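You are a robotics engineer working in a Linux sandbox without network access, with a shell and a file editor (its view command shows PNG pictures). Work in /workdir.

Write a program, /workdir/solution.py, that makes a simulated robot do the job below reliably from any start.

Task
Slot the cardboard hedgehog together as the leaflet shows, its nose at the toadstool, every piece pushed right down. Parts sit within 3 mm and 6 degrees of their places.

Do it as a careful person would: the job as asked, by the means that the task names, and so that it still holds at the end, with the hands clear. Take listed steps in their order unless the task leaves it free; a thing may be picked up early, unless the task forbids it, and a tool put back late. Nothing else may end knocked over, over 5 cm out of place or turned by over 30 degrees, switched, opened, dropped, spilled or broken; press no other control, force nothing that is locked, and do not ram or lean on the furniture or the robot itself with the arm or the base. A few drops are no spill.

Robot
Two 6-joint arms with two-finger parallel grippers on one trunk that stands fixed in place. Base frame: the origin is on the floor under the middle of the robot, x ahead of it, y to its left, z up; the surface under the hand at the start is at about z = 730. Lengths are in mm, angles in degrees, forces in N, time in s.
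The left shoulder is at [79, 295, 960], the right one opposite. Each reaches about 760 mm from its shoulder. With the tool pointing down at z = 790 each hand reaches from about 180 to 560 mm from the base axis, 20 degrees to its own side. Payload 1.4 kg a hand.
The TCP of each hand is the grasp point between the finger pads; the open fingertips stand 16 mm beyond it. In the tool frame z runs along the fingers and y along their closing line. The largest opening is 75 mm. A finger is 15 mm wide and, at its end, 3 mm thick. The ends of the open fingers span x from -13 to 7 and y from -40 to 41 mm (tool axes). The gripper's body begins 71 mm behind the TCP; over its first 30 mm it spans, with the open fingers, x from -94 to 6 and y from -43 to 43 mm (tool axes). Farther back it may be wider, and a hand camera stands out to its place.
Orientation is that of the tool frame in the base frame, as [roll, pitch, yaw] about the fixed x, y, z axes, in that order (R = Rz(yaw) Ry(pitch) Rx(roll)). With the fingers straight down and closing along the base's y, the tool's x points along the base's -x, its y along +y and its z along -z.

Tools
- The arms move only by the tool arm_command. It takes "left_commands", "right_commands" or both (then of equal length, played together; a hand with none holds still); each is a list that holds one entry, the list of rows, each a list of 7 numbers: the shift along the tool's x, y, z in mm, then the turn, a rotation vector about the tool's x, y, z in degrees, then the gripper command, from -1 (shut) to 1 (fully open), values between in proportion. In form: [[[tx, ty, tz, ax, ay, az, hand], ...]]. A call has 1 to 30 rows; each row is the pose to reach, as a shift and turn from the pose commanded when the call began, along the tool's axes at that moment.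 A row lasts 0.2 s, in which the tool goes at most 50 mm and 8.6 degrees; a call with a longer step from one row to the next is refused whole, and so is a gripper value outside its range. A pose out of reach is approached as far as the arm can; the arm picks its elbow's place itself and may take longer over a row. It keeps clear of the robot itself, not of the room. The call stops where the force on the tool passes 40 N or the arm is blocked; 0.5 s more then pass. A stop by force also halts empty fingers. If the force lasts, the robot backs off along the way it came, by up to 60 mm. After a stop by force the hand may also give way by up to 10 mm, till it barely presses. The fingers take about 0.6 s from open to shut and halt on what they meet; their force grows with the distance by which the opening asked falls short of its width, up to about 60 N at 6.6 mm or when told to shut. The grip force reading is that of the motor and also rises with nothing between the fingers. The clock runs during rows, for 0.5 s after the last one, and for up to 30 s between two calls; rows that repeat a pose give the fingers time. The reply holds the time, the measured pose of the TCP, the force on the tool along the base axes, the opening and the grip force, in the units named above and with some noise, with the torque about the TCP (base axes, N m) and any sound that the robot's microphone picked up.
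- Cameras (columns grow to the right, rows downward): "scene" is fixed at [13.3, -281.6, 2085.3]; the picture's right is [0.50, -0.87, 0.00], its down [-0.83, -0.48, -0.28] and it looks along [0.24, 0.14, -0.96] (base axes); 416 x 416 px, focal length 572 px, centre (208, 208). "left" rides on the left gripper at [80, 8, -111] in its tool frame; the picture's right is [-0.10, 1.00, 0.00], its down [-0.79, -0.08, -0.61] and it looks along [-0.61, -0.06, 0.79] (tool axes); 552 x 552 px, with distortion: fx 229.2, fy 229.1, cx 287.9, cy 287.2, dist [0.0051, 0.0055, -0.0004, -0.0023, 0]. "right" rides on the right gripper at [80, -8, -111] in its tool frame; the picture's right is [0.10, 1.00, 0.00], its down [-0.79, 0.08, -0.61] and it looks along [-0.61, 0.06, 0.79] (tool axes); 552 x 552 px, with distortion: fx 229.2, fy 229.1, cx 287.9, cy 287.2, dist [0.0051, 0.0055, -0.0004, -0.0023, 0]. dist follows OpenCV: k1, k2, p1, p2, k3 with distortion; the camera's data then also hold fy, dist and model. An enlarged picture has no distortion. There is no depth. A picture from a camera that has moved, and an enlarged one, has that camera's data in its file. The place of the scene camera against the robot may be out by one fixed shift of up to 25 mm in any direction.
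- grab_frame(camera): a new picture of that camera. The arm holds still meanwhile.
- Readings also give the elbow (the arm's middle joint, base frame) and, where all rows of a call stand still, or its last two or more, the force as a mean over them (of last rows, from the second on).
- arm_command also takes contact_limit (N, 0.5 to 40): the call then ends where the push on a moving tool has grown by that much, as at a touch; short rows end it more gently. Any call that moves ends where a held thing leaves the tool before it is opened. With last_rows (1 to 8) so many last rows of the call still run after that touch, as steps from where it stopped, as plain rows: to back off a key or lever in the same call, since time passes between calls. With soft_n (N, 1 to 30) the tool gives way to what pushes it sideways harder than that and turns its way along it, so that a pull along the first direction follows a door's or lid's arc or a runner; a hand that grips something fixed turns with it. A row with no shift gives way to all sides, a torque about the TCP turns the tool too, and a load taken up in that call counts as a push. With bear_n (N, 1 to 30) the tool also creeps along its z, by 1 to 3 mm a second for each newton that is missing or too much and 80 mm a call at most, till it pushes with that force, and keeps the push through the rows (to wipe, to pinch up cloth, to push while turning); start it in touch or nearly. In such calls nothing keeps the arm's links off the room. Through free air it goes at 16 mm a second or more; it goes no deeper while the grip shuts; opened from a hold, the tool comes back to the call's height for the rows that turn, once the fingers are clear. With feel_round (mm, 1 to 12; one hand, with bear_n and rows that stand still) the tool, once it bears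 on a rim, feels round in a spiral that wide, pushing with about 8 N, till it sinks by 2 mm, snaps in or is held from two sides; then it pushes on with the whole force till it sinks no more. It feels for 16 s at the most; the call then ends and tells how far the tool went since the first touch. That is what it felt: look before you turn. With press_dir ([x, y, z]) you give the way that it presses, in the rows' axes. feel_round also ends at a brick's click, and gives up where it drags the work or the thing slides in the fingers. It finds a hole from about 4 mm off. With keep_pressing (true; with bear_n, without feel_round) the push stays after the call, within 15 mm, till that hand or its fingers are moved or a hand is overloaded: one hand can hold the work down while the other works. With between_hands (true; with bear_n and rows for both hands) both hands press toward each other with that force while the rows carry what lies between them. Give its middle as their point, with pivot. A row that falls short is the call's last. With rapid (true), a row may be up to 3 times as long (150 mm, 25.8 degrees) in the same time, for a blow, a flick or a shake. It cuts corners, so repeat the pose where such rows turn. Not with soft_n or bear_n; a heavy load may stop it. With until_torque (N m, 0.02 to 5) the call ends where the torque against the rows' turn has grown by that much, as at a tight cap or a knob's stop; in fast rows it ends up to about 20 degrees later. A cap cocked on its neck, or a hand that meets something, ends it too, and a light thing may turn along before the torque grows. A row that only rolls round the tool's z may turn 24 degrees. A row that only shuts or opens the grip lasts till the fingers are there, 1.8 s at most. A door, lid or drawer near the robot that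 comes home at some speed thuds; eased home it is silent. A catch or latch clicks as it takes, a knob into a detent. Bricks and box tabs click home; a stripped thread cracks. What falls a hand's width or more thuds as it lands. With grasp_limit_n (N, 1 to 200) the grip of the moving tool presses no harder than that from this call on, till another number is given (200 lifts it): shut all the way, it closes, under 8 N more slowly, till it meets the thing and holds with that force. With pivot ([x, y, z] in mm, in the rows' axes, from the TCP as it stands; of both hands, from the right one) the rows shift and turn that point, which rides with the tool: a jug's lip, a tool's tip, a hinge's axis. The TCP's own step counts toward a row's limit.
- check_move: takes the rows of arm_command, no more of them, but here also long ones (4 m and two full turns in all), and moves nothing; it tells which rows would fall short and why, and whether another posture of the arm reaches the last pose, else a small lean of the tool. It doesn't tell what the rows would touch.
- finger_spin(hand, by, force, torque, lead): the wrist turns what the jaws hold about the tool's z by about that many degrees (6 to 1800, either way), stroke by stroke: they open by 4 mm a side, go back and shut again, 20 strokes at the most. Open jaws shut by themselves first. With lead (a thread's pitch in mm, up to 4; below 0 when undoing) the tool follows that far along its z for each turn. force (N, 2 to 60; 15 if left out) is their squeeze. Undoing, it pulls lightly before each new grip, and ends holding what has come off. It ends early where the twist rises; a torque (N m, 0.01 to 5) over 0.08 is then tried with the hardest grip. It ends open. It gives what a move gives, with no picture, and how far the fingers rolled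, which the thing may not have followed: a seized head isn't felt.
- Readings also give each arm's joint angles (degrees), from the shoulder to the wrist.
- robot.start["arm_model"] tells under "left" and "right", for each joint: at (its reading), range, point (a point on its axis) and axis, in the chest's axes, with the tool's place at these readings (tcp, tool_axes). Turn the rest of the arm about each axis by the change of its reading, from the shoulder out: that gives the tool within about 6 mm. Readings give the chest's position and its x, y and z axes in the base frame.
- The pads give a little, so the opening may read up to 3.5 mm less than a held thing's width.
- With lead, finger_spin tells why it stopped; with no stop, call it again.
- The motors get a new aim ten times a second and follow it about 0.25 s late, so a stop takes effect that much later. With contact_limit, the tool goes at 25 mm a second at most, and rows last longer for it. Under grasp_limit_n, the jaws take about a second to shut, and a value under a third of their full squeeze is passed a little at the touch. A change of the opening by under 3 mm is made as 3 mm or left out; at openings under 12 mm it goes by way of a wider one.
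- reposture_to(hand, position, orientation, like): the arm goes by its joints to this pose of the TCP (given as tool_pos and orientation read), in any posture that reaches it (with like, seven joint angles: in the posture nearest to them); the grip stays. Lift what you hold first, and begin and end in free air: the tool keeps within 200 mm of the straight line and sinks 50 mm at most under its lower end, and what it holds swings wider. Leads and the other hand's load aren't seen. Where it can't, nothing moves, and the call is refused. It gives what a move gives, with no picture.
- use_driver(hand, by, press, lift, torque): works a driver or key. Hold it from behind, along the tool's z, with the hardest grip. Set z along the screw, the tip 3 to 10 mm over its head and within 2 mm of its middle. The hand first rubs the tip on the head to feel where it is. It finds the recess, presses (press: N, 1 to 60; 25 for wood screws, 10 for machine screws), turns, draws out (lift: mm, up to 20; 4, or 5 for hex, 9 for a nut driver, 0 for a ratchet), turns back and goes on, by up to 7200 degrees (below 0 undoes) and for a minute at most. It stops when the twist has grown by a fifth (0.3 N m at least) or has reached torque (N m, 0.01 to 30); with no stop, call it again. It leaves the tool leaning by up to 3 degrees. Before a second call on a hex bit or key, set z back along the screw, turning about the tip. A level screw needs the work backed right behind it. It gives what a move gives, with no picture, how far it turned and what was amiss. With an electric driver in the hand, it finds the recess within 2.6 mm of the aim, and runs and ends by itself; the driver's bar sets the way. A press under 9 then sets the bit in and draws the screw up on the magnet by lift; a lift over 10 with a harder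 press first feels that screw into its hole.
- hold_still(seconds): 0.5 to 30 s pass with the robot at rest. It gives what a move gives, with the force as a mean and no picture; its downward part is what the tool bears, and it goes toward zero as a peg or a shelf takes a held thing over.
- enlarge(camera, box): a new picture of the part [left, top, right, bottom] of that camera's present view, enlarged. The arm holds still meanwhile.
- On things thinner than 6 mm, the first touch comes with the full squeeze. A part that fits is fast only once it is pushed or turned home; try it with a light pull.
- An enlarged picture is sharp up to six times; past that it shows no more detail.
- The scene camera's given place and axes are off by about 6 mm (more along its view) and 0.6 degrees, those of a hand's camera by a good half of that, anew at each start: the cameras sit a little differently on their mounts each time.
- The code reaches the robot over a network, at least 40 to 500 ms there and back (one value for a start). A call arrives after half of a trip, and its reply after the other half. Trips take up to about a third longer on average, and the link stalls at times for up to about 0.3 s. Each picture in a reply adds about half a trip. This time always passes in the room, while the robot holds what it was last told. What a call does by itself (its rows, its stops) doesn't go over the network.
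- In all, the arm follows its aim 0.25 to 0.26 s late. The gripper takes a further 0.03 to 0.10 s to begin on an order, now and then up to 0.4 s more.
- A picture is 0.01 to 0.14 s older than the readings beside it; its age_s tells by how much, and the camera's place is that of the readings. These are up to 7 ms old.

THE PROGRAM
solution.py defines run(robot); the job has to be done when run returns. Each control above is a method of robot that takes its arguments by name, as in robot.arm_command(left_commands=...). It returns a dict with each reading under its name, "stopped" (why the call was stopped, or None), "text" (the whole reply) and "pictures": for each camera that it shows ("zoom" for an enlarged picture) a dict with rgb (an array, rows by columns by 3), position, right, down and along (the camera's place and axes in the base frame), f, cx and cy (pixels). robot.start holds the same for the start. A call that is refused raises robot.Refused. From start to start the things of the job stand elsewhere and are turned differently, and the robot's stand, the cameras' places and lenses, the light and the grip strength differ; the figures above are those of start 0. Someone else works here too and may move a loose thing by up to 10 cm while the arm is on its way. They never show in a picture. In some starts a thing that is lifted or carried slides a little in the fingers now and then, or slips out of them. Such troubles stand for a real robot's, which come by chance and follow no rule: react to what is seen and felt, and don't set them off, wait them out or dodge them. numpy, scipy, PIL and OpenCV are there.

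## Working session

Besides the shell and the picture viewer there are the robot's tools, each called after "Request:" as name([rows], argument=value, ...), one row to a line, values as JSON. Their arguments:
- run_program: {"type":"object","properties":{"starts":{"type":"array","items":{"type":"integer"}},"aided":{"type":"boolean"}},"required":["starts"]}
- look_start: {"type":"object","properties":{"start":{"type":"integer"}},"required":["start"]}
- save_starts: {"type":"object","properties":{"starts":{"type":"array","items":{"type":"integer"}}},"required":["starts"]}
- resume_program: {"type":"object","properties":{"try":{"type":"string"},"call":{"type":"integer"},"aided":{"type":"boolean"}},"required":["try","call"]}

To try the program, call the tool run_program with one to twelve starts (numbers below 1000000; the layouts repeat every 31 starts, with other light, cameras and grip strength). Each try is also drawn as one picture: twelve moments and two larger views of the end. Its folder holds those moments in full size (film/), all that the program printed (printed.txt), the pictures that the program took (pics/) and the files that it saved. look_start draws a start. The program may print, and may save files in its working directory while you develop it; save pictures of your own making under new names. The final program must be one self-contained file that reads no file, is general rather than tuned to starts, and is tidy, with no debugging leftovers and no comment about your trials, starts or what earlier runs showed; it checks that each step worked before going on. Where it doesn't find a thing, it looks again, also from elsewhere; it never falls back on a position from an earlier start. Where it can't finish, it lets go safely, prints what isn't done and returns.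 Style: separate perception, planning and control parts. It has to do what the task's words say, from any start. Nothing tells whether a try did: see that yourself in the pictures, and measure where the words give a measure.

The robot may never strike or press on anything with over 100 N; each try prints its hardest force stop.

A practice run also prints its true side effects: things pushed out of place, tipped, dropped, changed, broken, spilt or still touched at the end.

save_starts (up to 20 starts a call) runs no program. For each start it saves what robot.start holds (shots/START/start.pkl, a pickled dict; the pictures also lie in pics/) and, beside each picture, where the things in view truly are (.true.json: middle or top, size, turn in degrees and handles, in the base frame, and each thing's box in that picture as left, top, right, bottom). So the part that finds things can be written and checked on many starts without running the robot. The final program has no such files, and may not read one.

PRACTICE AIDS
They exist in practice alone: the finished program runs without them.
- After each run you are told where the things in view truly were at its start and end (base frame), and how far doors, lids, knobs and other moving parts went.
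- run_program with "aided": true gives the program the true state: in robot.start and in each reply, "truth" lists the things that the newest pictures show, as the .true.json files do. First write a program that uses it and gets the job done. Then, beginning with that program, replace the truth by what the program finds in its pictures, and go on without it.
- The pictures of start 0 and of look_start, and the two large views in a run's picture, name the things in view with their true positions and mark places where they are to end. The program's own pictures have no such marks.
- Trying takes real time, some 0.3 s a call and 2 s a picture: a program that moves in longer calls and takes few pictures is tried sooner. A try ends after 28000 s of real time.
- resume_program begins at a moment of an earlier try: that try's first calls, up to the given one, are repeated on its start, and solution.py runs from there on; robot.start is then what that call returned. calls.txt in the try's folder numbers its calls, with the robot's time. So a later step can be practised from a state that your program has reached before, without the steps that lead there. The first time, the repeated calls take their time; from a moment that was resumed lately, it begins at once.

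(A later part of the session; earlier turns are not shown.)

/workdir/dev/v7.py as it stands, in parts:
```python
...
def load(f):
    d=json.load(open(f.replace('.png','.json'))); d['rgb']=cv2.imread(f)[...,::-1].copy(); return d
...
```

View /workdir/pics/m.png

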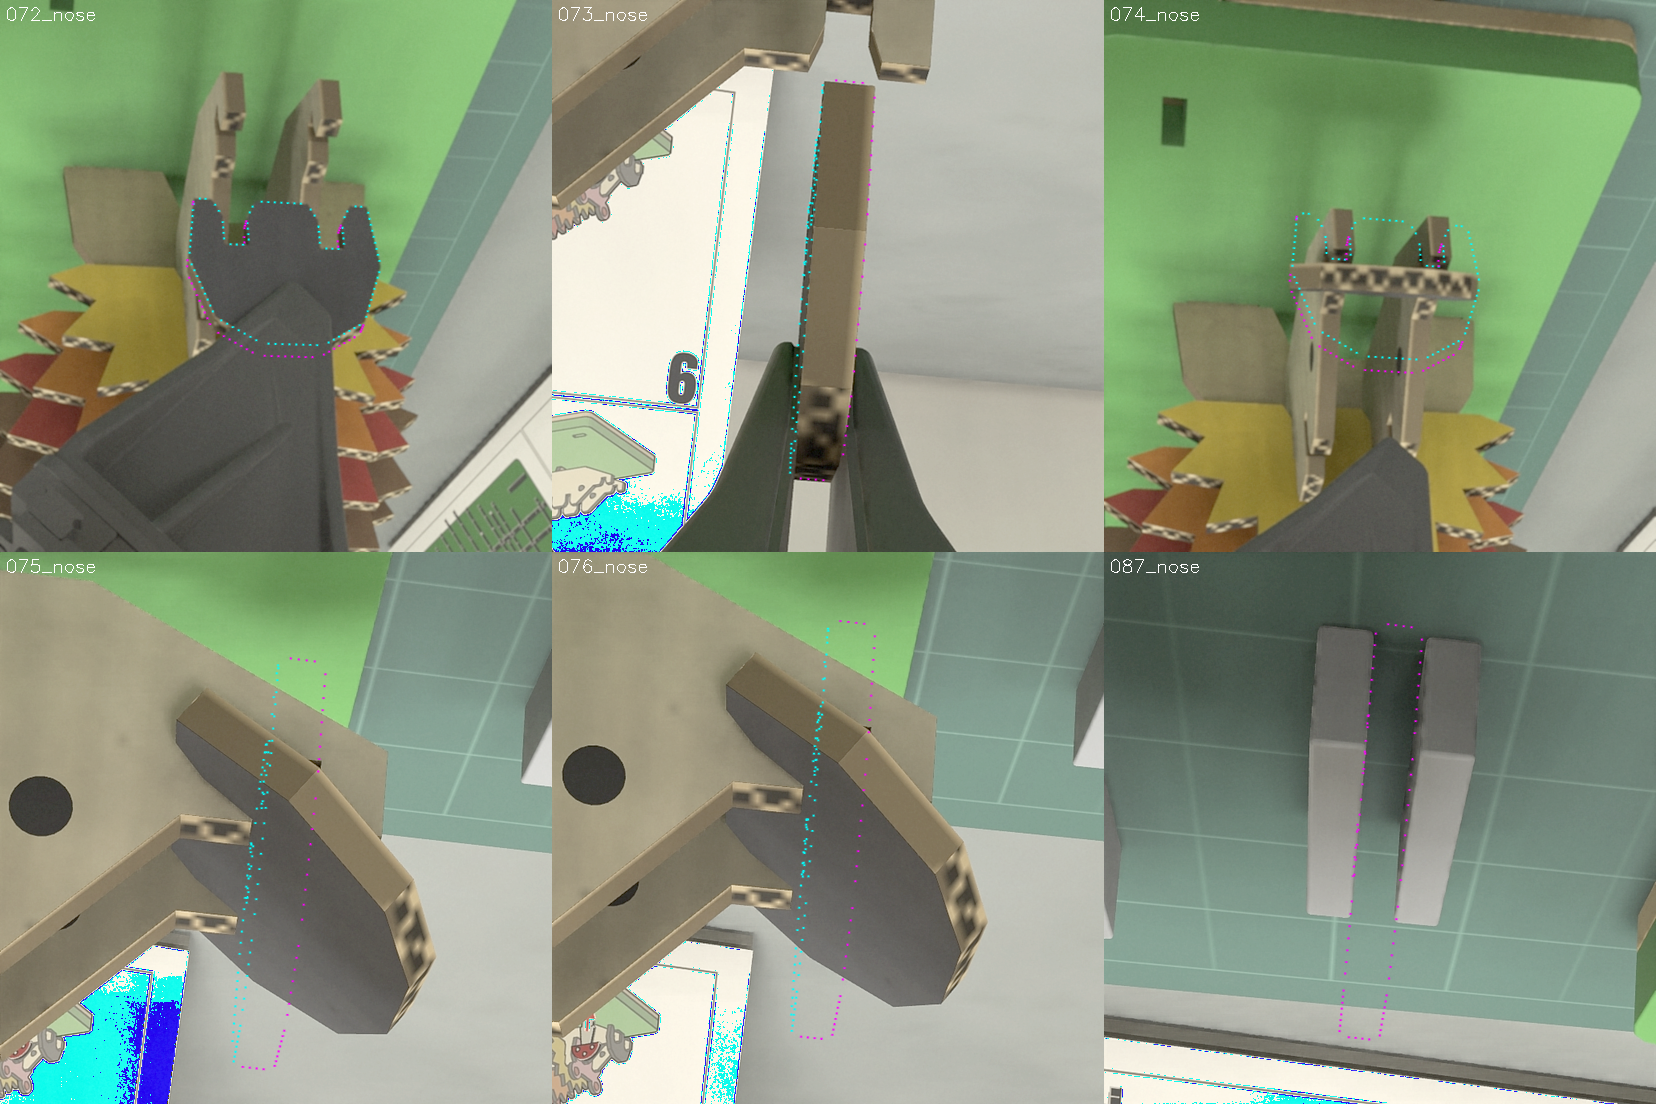

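```bash
cd /workdir; python3 - <<'E'
import pickle,glob,cv2,numpy as np,json
o=pickle.load(open('runs/039_start230892/out.pkl','rb'))
ref=o['073_nose']['rgb'].astype(float).mean(2)
fs=sorted(glob.glob('runs/039_start230892/pics/*.png'),key=lambda f:int(f.split('/')[-1].split('_')[0]))
best=max((np.corrcoef(cv2.imread(f,0).ravel(),ref.ravel())[0,1],i) for i,f in enumerate(fs) if 'zoom' in f and cv2.imread(f,0).shape==ref.shape)
i=best[1]; print(best,[f.split('/')[-1] for f in fs[i-4:i+8]])
sel=[f for f in fs[i-3:i+6] if 'right' in f]
print(sel)
ims=[cv2.resize(cv2.imread(f)[120:460,110:450],None,fx=2.4,fy=2.4,interpolation=cv2.INTER_CUBIC) for f in sel[:4]]
W=np.vstack([np.hstack(ims[:2]),np.hstack(ims[2:4])]); cv2.imwrite('pics/m.png',(255*(W/255)**.7).astype(np.uint8))
E
```

```text
(np.float64(0.9674022888487873), 219) ['509_right.png', '513_zoom.png', '514_right.png', '515_zoom.png', '516_zoom.png', '518_right.png', '523_right.png', '526_zoom.png', '527_right.png', '528_zoom.png', '529_zoom.png', '531_right.png']
['runs/039_start230892/pics/514_right.png', 'runs/039_start230892/pics/518_right.png', 'runs/039_start230892/pics/523_right.png', 'runs/039_start230892/pics/527_right.png']
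```

View /workdir/pics/m.png

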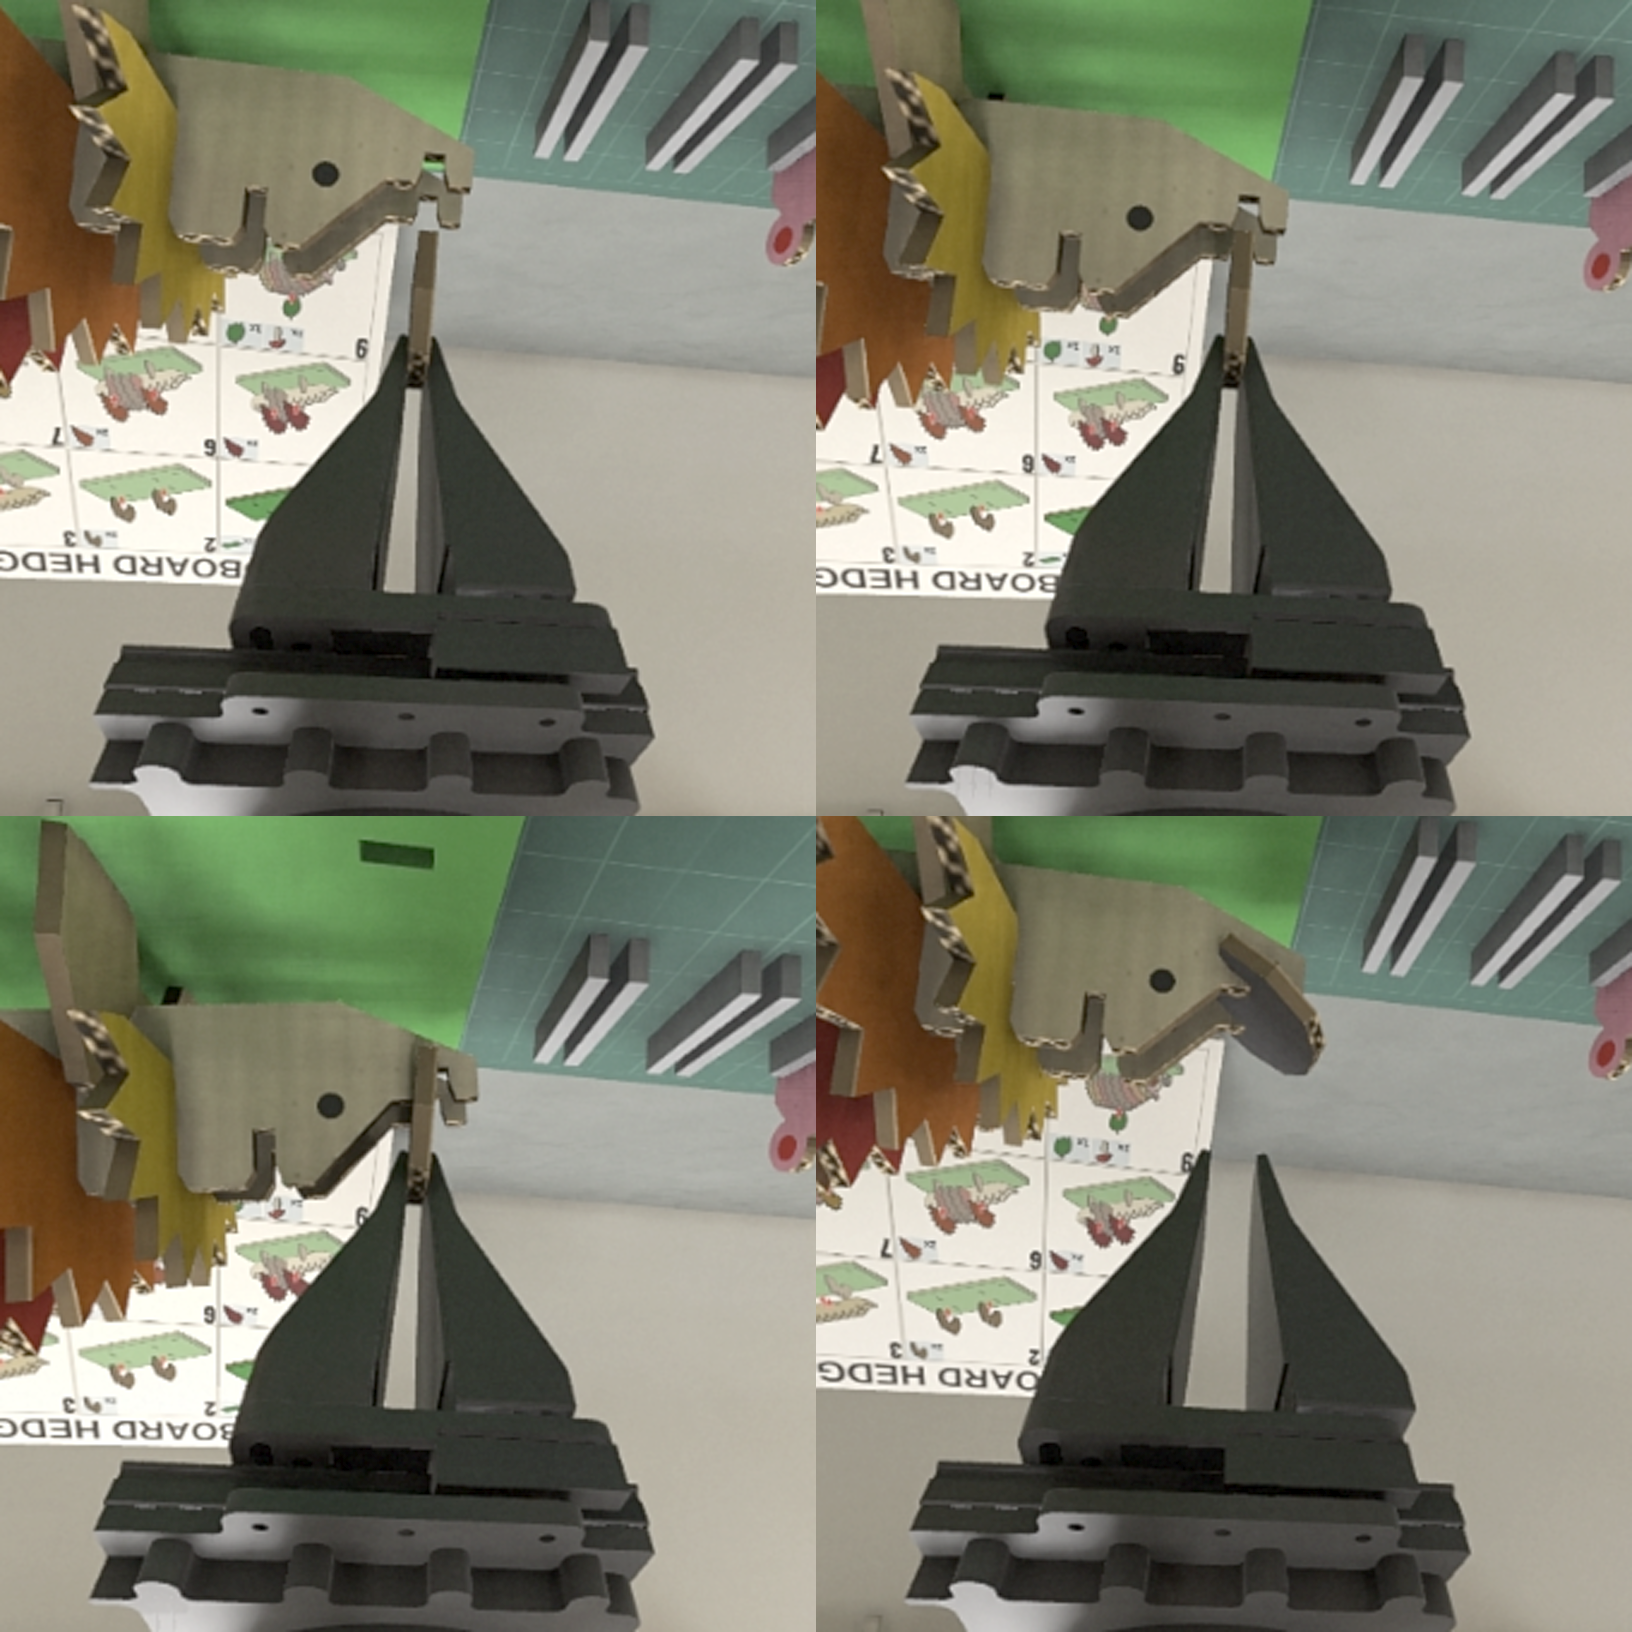

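```bash
cd /workdir; wc -l dev/c*.py; cat dev/c6_build.py
```

```text
  156 dev/c1_geom.py
  171 dev/c2_kit.py
  482 dev/c3_see.py
  228 dev/c4_plan.py
  220 dev/c5_arm.py
  463 dev/c6_build.py
   17 dev/c7_run.py
   24 dev/camlib.py
   16 dev/ck.py
 1777 total

# ======================================================================================
# Control: the job
# ======================================================================================

AROUND_PLINTH = rectangle(-15, 0, 85, 140, 10)
LEAN = 8.0
GOOD_VIEW = 0.5
AHEAD = (450, 0, 750)  # Where the search for the plinth begins, in the base frame.


class Builder:
    """Gets both arms' bearings, keeps track of the scene, and has the leaflet's seats filled."""

    def __init__(self, robot):
        self.arms = [Arm(robot, side, pose(AHEAD)) for side in ("left", "right")]
        self.scene = Scene()

    def other(self, arm):
        return self.arms[arm is self.arms[0]]

    def hands(self):
        return [part for arm in self.arms for part in hand_parts(arm.hand, arm.opening)]

    def look(self, arm, focus=None):
        """Takes a picture, and corrects the arm's calibration and the plinth's place by it.
        Gives the picture, or None if it doesn't show where it was taken."""
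        scene, view, doubt = self.scene, arm.picture(focus), min(arm.calibration.doubt(arm.joints), 30)
        guess = view.pose  #DEV
        fix = locate_camera(view, doubt, scene.plinth, scene.plinth_spread, scene.on_mat() + self.hands())
        if not fix:
            LOG(arm.side, 'look UNSOUND', round(doubt,1))
            keep(f'bad{len(OUT):03d}',view,(guess,doubt,scene.plinth,scene.plinth_spread,scene.on_mat() + self.hands()))
            return None if focus is None else self.look(arm)
        LOG(arm.side, 'look', gap(guess, view.pose).round(1), 'doubt', round(doubt,1), round(np.linalg.norm(carry(guess,(0,-130,270))-carry(view.pose,(0,-130,270))),1), fix.rim_count, fix.grid_count, round(fix.rim_agreement,2), round(fix.grid_agreement,2), gap(np.eye(4), fix.plinth)[[0,1,5]].round(1))
        arm.calibration.learn(arm.joints, view.pose)
        scene.move_plinth(fix.plinth, fix.spread)
        return view

    def look_at_plinth(self, arm):
        return self.look(arm, carry(self.scene.plinth, AROUND_PLINTH))

    def go(self, arm, posture, width=None, piece=None):
        """Takes an arm to a posture, round the things and the other arm."""
        body = hand_points(max(arm.opening, width or 0))
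        if piece:
            body = np.r_[body, carry(inverse(arm.hand) @ piece.pose, piece.shape.rim_points(5))]
        path = plan_route(arm, posture, body, self.scene.things(but=piece), self.other(arm))
        if path is None:
            raise Trouble(f"the {arm.side} arm finds no free way")
        arm.travel(path, width)

    def park(self, arm):
        if np.abs(arm.joints - arm.parking).max() > 2:
            self.go(arm, arm.parking)

    def search_plinth(self, arm):
        """Looks from several places till the plinth is in a picture. Gives that picture, with its pose
        taken from the plinth, and where the plinth stands in the arm's kit frame."""
        for x, y in ((20, 40), (20, -100), (20, 200), (-80, 40), (120, 40)):
            self.go(arm, plan_overview(arm, (x, y * arm.outward, 0), 64), 75)
            view = arm.picture()
            guess = view.pose
            fixes = [camera_by_plinth(view, guess, 30, pose(rotation=(0, 0, yaw))) for yaw in (0, 180)]
            fix = max(fixes, key=lambda f: f.rim_count)
            LOG('search', arm.side, x, y, fix[3:], gap(guess, fix.camera).round(1), arm.joints.round())
            if fix.rim_count > 220 and fix.rim_agreement > 0.8:
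                view.pose = inverse(fix.plinth) @ fix.camera
                return view, guess @ inverse(view.pose)
        raise Trouble("the plinth is nowhere to be seen")

    def find_bearings(self, arm):
        """Ties an arm's calibration to the kit. The first arm to do so also lays the kit frame on the mat's grid."""
        scene = self.scene
        view, seen_at = self.search_plinth(arm)
        arm.gains = white_balance(view)
        view.tint(arm.gains)
        first = scene.plinth_spread is None
        if first:
            scene.move_plinth(pose((*-grid_crossing(view), 0)), np.array([1.5, 1.5, 0.5]))
        origin = level(seen_at) @ inverse(scene.plinth)
        for shifted in self.arms if first else [arm]:
            shifted.shift_frame(origin)
        arm.calibration.learn(arm.joints, scene.plinth @ view.pose)
        if not self.look(arm):
            raise Trouble("the mat's grid can't be made out")

    def gauge_fingers(self, arm):
        """Finds where the fingers truly are before the arm's camera, with the bright plinth behind them."""
        for x in (-60, -45, -75):
            self.go(arm, arm.posture(facing(self.scene.plinth[:3, 3] + (x, 30 * arm.outward, 130), 0, 10))[0], 75)
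            self.look(arm)
            focus = carry(arm.hand, finger_edges(75)[0])
            shots = [(arm.picture(focus), arm.opening)]
            arm.grip(24)
            fingers, share = locate_fingers(shots + [(arm.picture(focus), arm.opening)], arm.fingers)
            LOG('fingers',gap(arm.fingers,fingers).round(2),share)
            if share > 0.6:
                arm.fingers = fingers
                return
        raise Trouble(f"the {arm.side} fingers can't be made out")

    def overviews(self, arm, shift):
        """Pictures from above one half of the mat, each with what the hands hide in it."""
        sights = []
        for y, elevation in ((40, 78), (40, 48), (130, 64), (220, 64), (310, 64)):
            self.go(arm, plan_overview(arm, (-60, (y + shift) * arm.outward, 0), elevation - abs(shift) / 5), 75)
            sights.append((self.look(arm), self.hands()))
        self.park(arm)
        return [sight for sight in sights if sight[0]]

    def survey(self):
        """Finds the pieces that are still to be fitted; looks from further places while any is missing."""
        scene, sights = self.scene, []
        wanted, last_seen = scene.missing(), [(piece.name, piece.pose) for piece in scene.pieces]
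        for shift in (0, 45, -30):
            for arm in self.arms:
                sights += self.overviews(arm, shift)
            built = [(PLINTH, scene.plinth)] + [(piece.shape, piece.pose) for piece in scene.pieces if piece.seated]
            found, left_over = recognise(wanted, sights, built, last_seen)
            LOG('survey', len(sights), len(found), [(n, gap(np.eye(4), inverse(scene.plinth) @ p)[[0,1,5]].round().astype(int).tolist()) for n, p in found])
            for k,(v,bl) in enumerate(sights): keep(f'ov_{len(OUT):03d}',v,(scene.plinth,bl))
            if len(found) == len(wanted):
                break
        scene.set_out(found)
        scene.surroundings = [(DECK[0], inverse(between(*(arm.calibration.kit for arm in self.arms), 0.5)) @ DECK[1])]
        if len(found) < len(wanted):  # A missing piece may stand on any footprint that is left over.
            scene.surroundings += [(block(length + 10, 10, 80), place) for place, length, _ in left_over]

    def measure(self, piece, arms, spread, shifts=()):
        """Refines a piece's pose by close-ups, trying it also as shifted along its own axes.
        Gives the share of its outline that each picture showed."""
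        corners = carry(piece.pose, piece.shape.rim_points(20))
        sights = [(arm.picture(corners), self.scene.things(but=piece) + self.hands()) for arm in arms]
        before = piece.pose  #DEV
        fits = [locate_piece(piece.shape, sights, piece.pose @ pose(shift), spread) for shift in ((0, 0, 0), *shifts)]
        piece.pose, shares = max(fits, key=lambda fit: sum(fit[1]) + 0.12 * (fit is fits[0]))
        LOG('measure', piece.name, gap(np.eye(4), inverse(before) @ piece.pose).round(1), np.round(shares, 2), [(gap(np.eye(4), inverse(before) @ p)[:3].round(1).tolist(), np.round(s, 2).tolist()) for p, s in fits if np.abs(gap(p, piece.pose)[:3]).max() > 1])
        for k,(v,bl) in enumerate(sights): keep(f'{len(OUT):03d}_{piece.name}',v,(piece.name,piece.pose,before,spread,bl))
        return shares

    def get_ready(self):
        for arm in self.arms:
            self.park(arm)
        for arm in self.arms:
            self.find_bearings(arm)
            self.park(arm)
        self.survey()
        for arm in self.arms:
            self.gauge_fingers(arm)
            self.park(arm)

    def plan(self, seats):
        name = seats[0].name
        pieces = [piece for piece in self.scene.pieces if piece.name == name and not piece.seated]
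        if not pieces:
            raise Trouble(f"no {name} stands on the mat")
        plan = plan_step(pieces, seats, self.arms, self.scene)[0]
        if plan.arm is None:
            raise Trouble(f"there is no room to grip the {name}")
        LOG('=====', plan.piece.name, plan.arm.side, round(plan.score,1), carry(plan.grip,(0,0,16)).round(), plan.grip[:3,2].round(2))
        return plan

    def fill(self, seats):
        """Fills the first of the seats that are left in a step of the leaflet. After a mishap it starts afresh."""
        for tries_left in (3, 2, 1, 0):
            fitting = None
            try:
                plan = self.plan(seats)
                detour = plan_detour(plan, self.arms, self.scene)
                fitting = Fitting(self, detour or plan)
                if detour:
                    LOG('DETOUR', detour.arm.side, round(detour.score,1), detour.seat.pose[:3,3].round(), detour.grip[:3,2].round(2))
                    fitting.move_over()
                    fitting = Fitting(self, self.plan(seats))
                return fitting.run()
            except Trouble as trouble:
                LOG('MISHAP', trouble)
                if fitting:
                    fitting.abandon()
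                if not tries_left:
                    raise
                print(f"Trying again, because {trouble}.")
            self.withdraw()
            self.scene.doubt_plinth(3.0)
            self.survey()

    def withdraw(self):
        """Parks both arms, the one further from the plinth first unless the other is in its way."""
        near, far = sorted(self.arms, key=lambda arm: np.linalg.norm(arm.hand[:3, 3]))
        with suppress(Trouble):
            self.park(far)
        self.park(near)
        self.park(far)


class Fitting:
    """The way of one piece from its holder to its seat: one arm carries it while the other watches."""

    def __init__(self, builder, plan):
        self.builder, self.scene = builder, builder.scene
        self.piece, self.seat, self.arm, self.grip = plan.piece, plan.seat, plan.arm, plan.grip
        self.watcher = builder.other(plan.arm)
        self.home, self.engaged = plan.piece.pose, False

    @property
    def target(self):
        return self.scene.plinth @ self.seat.pose

    def offset(self):
        """Where the held piece is in its seat's frame, as the hand tells it."""
        self.piece.pose = self.arm.hand @ inverse(self.grip)
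        return gap(np.eye(4), inverse(self.target) @ self.piece.pose)

    def sense(self):
        self.offset()
        self.builder.look(self.arm)
        LOG('  at', self.offset().round(1), self.arm.force)
        return self.offset()

    def steer(self, keys):
        """Takes the held piece through (pose, force) pairs in its seat's frame."""
        self.arm.trace([self.target @ place @ self.grip for place, _ in keys],
                       [self.target[:3, :3] @ force for _, force in keys], inverse(self.grip)[:3, 3])
        LOG('  steered', self.offset().round(1), self.arm.force)
        return self.offset()

    def post_watcher(self, sweep, least_worth=0.0, elsewhere=False):
        """Stands the idle arm where it sees the piece go in and keeps clear of the working arm's postures 'sweep'.
        Tells whether there is such a place with a view that is good enough."""
        watcher, shape, things = self.watcher, self.piece.shape, self.scene.things(but=self.piece)
        hover = raised(self.target, self.seat.depth + 16)
        subjects = [(shape, hover, things + hand_parts(hover @ self.grip, CARD)), (shape, self.target, things)]
        posts = [post for post, worth in plan_posts(watcher, subjects, self.scene.things(), self.arm, sweep)
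                 if worth >= least_worth and not (elsewhere and np.abs(post - watcher.joints).max() < 15)]
        for posture in posts[:6]:
            path = plan_route(watcher, posture, hand_points(watcher.opening), self.scene.things(), self.arm)
            if path is not None:
                watcher.travel(path, width=OPEN_TO_LEAVE)
                LOG('post', watcher.side, watcher.hand[:3,3].round(), watcher.hand[:3,2].round(2), watcher.joints.round())
                self.builder.look(watcher)
                return True
        return False

    def take(self):
        """Picks the piece up from where it stands."""
        builder, arm, piece = self.builder, self.arm, self.piece
        builder.go(arm, arm.posture(raised(piece.pose, 45) @ self.grip)[0], OPEN_TO_TAKE)
        builder.look(arm)
        spread = [1.2, 1, 0.3, 1, 0.3, min(1.2, 60 / piece.shape.high[0])]
        if builder.measure(piece, [arm], spread, [(0, 2, 0), (0, -2, 0)])[0] < 0.25:
            raise Trouble(f"the {piece.name} isn't seen where it stood")
        self.engaged = True
        arm.move(raised(piece.pose, 8) @ self.grip, pace=10)
        builder.look(arm)
        arm.move(piece.pose @ self.grip, pace=4)
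        arm.pinch()
        if not arm.holds_card:
            raise Trouble(f"the fingers missed the {piece.name}")
        builder.look(arm)
        LOG('took', gap(self.grip, inverse(piece.pose) @ arm.hand).round(1), arm.opening, arm.force)
        self.grip = held_flat(inverse(piece.pose) @ arm.hand)
        arm.move(raised(arm.hand, 35), pace=5)
        self.confirm_hold()

    def confirm_hold(self):
        if not self.arm.holds_card:
            raise Trouble(f"the {self.piece.name} has slipped out of the fingers")

    def bring(self):
        """Carries the piece to just above its seat."""
        self.offset()
        hover = raised(self.target, self.seat.depth + 16)
        self.builder.go(self.arm, self.arm.posture(hover @ self.grip)[0], piece=self.piece)
        self.offset()

    def check_grip(self):
        """Measures how the piece sits in the fingers, and where the plinth is; tells whether that worked."""
        self.confirm_hold()
        self.scene.doubt_plinth(1.0)
        self.builder.look_at_plinth(self.watcher)
        for slide in (2, 6):
            self.sense()
            shares = self.builder.measure(self.piece, [self.watcher, self.arm], [slide, 0.5, slide, 0.3, slide, 0.3])
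            if shares[0] > 0.35 and shares[1] > 0.2:
                self.grip = inverse(self.piece.pose) @ self.arm.hand
                return True
        self.offset()
        return False

    def enter_tabs(self, shove):
        """Tabs have no lead-in across the card. So the piece leans, dips one edge into the slot, slides that
        edge on to the slot's wall, where it drops in, and only then stands up."""
        depth, body, things = self.seat.depth, hand_points(CARD), self.scene.things(but=self.piece)

        def leaning(way, y, z, lean=LEAN):
            return pose((0, y, z), (-way * lean, 0, 0))

        def room(way):
            hand = self.target @ leaning(way, 0, depth - 4) @ self.grip
            ease = self.arm.posture(hand)[1]
            return clearance(carry(hand, body), things) + min(ease, 10) + ease / 100

        way = max((1, -1), key=room)
        self.line_up(leaning(way, -1.5 * way, depth + 4))
        self.glide(leaning(way, -1.5 * way, depth + 0.5))
        at = self.steer([(leaning(way, way * (3.5 * k - 1.5), depth - 1.5 * k), (0, way * shove * k, -push))
                         for k in (0, 0.35, 0.7, 1, 1) for push in (0.5, 0.5, 2, 2)])
        wags = 0.6 * np.sin(np.arange(10) * np.pi / 3)
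        return self.steer([(leaning(way, way * (1 - k), at[2] * (1 - k), LEAN * max(1 - 1.5 * k, 0)),
                            (wag, way * shove * (1 - k), -2)) for k, wag in zip(np.linspace(0.1, 1, 10), wags)])

    def glide(self, place):
        """Moves the held piece freely to a pose in its seat's frame."""
        self.arm.move(self.target @ place @ self.grip, pace=3)
        LOG('  glided', place[:3,3].round(1), self.offset().round(1), self.arm.force)
        return self.offset()

    def line_up(self, place):
        """Brings the held piece to a pose in its seat's frame, as closely as the arm allows."""
        for _ in range(5):
            for _ in range(3):
                if np.abs(self.glide(place)[:2] - place[:2, 3]).max() < 0.7:
                    break
            if np.abs(self.sense()[:2] - place[:2, 3]).max() < 1.1:
                break

    def enter_slots(self, aside):
        """Crossing slots have flared mouths, which guide the piece on its way straight down.
        Where it catches, it circles under a light push. 'aside' shifts the aim along the card."""
        depth = self.seat.depth
        circle = [(x, y, -1) for x, y in arc(aside, 0, 2.5, range(0, 721, 60))] + [(aside, 0, -2)]
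        self.line_up(pose((aside, 0, depth + 4)))
        for height in np.linspace(depth - 3, 2, round(depth / 6)):
            at = self.glide(pose((aside, 0, height)))
            if at[2] > height + 3:
                at = self.steer([(pose((x, y, at[2] + z)), (0, 0, -1)) for x, y, z in circle])
                if at[2] > height + 3:
                    break
        return at

    def push_home(self, at):
        """Pushes the piece down where it has entered; tells whether it sits right down.
        A seat beyond the legs gets no push, which would tip the hedgehog over them."""
        if self.seat.pose[2, 3] > PLINTH_TOP and not LEG_SLOTS[1] < self.seat.pose[1, 3] < LEG_SLOTS[0]:
            return self.sense()[2] < 6
        self.steer([(pose((*at[:2], at[2] * share)), (0, 0, -push))
                    for share, push in ((0.5, 1.5), (0, 1.5), (0, 3.5), (0, 3.5))])
        self.scene.doubt_plinth(2.0)
        at = self.sense()
        self.steer([(pose(at[:3]), (0, 0, -push)) for push in (2, 0.5)])
        return -4.5 < at[2] < 2 and np.abs(at[:2]).max() < 5

    def insert(self):
        """Gets the held piece down into its seat, lifting it and measuring afresh where that fails."""
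        depth = self.seat.depth
        for attempt, aside in enumerate((0, 0, 2.5, -2.5, 0)):
            if not self.check_grip():
                LOG('REPOST')
                sweep = self.arm.posture(np.array([self.piece.pose, self.target]) @ self.grip)[0]
                self.post_watcher(sweep, elsewhere=True)
                continue
            at = self.enter_tabs(0.9 + 0.3 * attempt) if self.seat.pose[2, 3] < PLINTH_TOP else self.enter_slots(aside)
            if at[2] < depth / 2 and self.push_home(at):
                return
            LOG('RETRY')
            self.scene.doubt_plinth(3.0)
            self.lift_clear()
        raise Trouble(f"the {self.piece.name} won't go in")

    def lift_clear(self):
        lift = self.seat.depth + 14 - self.offset()[2]
        if lift > 2:
            self.arm.move(raised(self.arm.hand, lift), pace=4)
            self.offset()

    def let_go(self):
        """Opens the fingers so that they keep clear of both the piece and its neighbours, and lifts the hand off."""
        things = self.scene.things(but=self.piece)

        def room(width):
            return min((width - CARD) / 2, clearance(carry(self.arm.hand, hand_points(width)), things))

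        self.arm.grip(max((OPEN_TO_LEAVE, 16, 20), key=room))
        self.arm.move(raised(self.arm.hand, 45), pace=7)
        self.engaged = False

    def sits_right(self):
        """Looks whether the piece, now free, is right down in its seat."""
        self.piece.pose = self.target
        self.scene.doubt_plinth(1.0)
        self.builder.look_at_plinth(self.watcher)
        self.builder.look(self.arm)
        self.piece.pose = self.target
        shares = self.builder.measure(self.piece, [self.watcher, self.arm], [0.7, 0.5, 2, 0.7, 1, 0.5], [(0, 0, 6)])
        off = gap(self.target, self.piece.pose)
        LOG('SITS', self.piece.name, off.round(1), np.round(shares, 2))
        return max(shares) > 0.25 and off[2] < 3 and np.abs(off[3:]).max() < 6

    def run(self):
        """Fits the piece. Where the carrying arm's way leaves the watcher no good view, that one comes after it.
        A piece that doesn't sit right once it is free is taken up and fitted again."""
        arm, piece = self.arm, self.piece
        stations = [piece.pose, raised(piece.pose, 60), raised(self.target, self.seat.depth + 40), self.target]
        stations = arm.posture(np.array(stations) @ self.grip)[0]
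        posted = self.post_watcher(joint_path([arm.joints, stations[1], *stations], 8), GOOD_VIEW)
        if not posted:
            self.builder.park(self.watcher)
        for _ in range(3):
            self.take()
            self.bring()
            posted = posted or self.post_watcher(joint_path([arm.joints, stations[-1]], 8))
            if not posted:
                raise Trouble("there is no place to watch from")
            try:
                self.insert()
            except Trouble:
                if arm.holds_card:
                    raise
            self.let_go()
            if self.sits_right():
                piece.pose, piece.seated = self.target, True
                return
        raise Trouble(f"the {piece.name} doesn't sit right")

    def set_down(self):
        """Stands the held piece in the holder that is its seat for now."""
        self.bring()
        for attempt in range(4):
            self.lift_clear()
            self.sense()
            if self.enter_tabs(1.5 + 0.5 * attempt)[2] < HOLDER_HEIGHT / 2:
                break
        self.let_go()
        self.piece.pose = self.target

    def move_over(self):
        """Takes the piece from its holder to another."""
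        self.builder.park(self.watcher)
        self.take()
        self.set_down()

    def abandon(self):
        """Frees the hand after a mishap; a piece that it holds goes back into its holder."""
        for _ in range(3):
            with suppress(Trouble):
                if self.arm.holds_card:
                    self.lift_clear()
                    self.builder.park(self.watcher)
                    self.seat = self.scene.holder_seat(self.piece.name, self.home)
                    self.set_down()
                elif self.engaged:
                    self.let_go()
        if self.arm.holds_card:
            raise Trouble(f"the {self.piece.name} can't be put back")
        self.piece.pose = self.home


def held_flat(grip):
    """The grip with the piece lying flat between the pads."""
    across = grip[:3, 1] * np.sign(grip[1, 1])
    return pose(grip[:3, 3] * (1, 0, 1), turn(np.degrees(np.cross(across, (0, 1, 0)))) @ grip[:3, :3])
```

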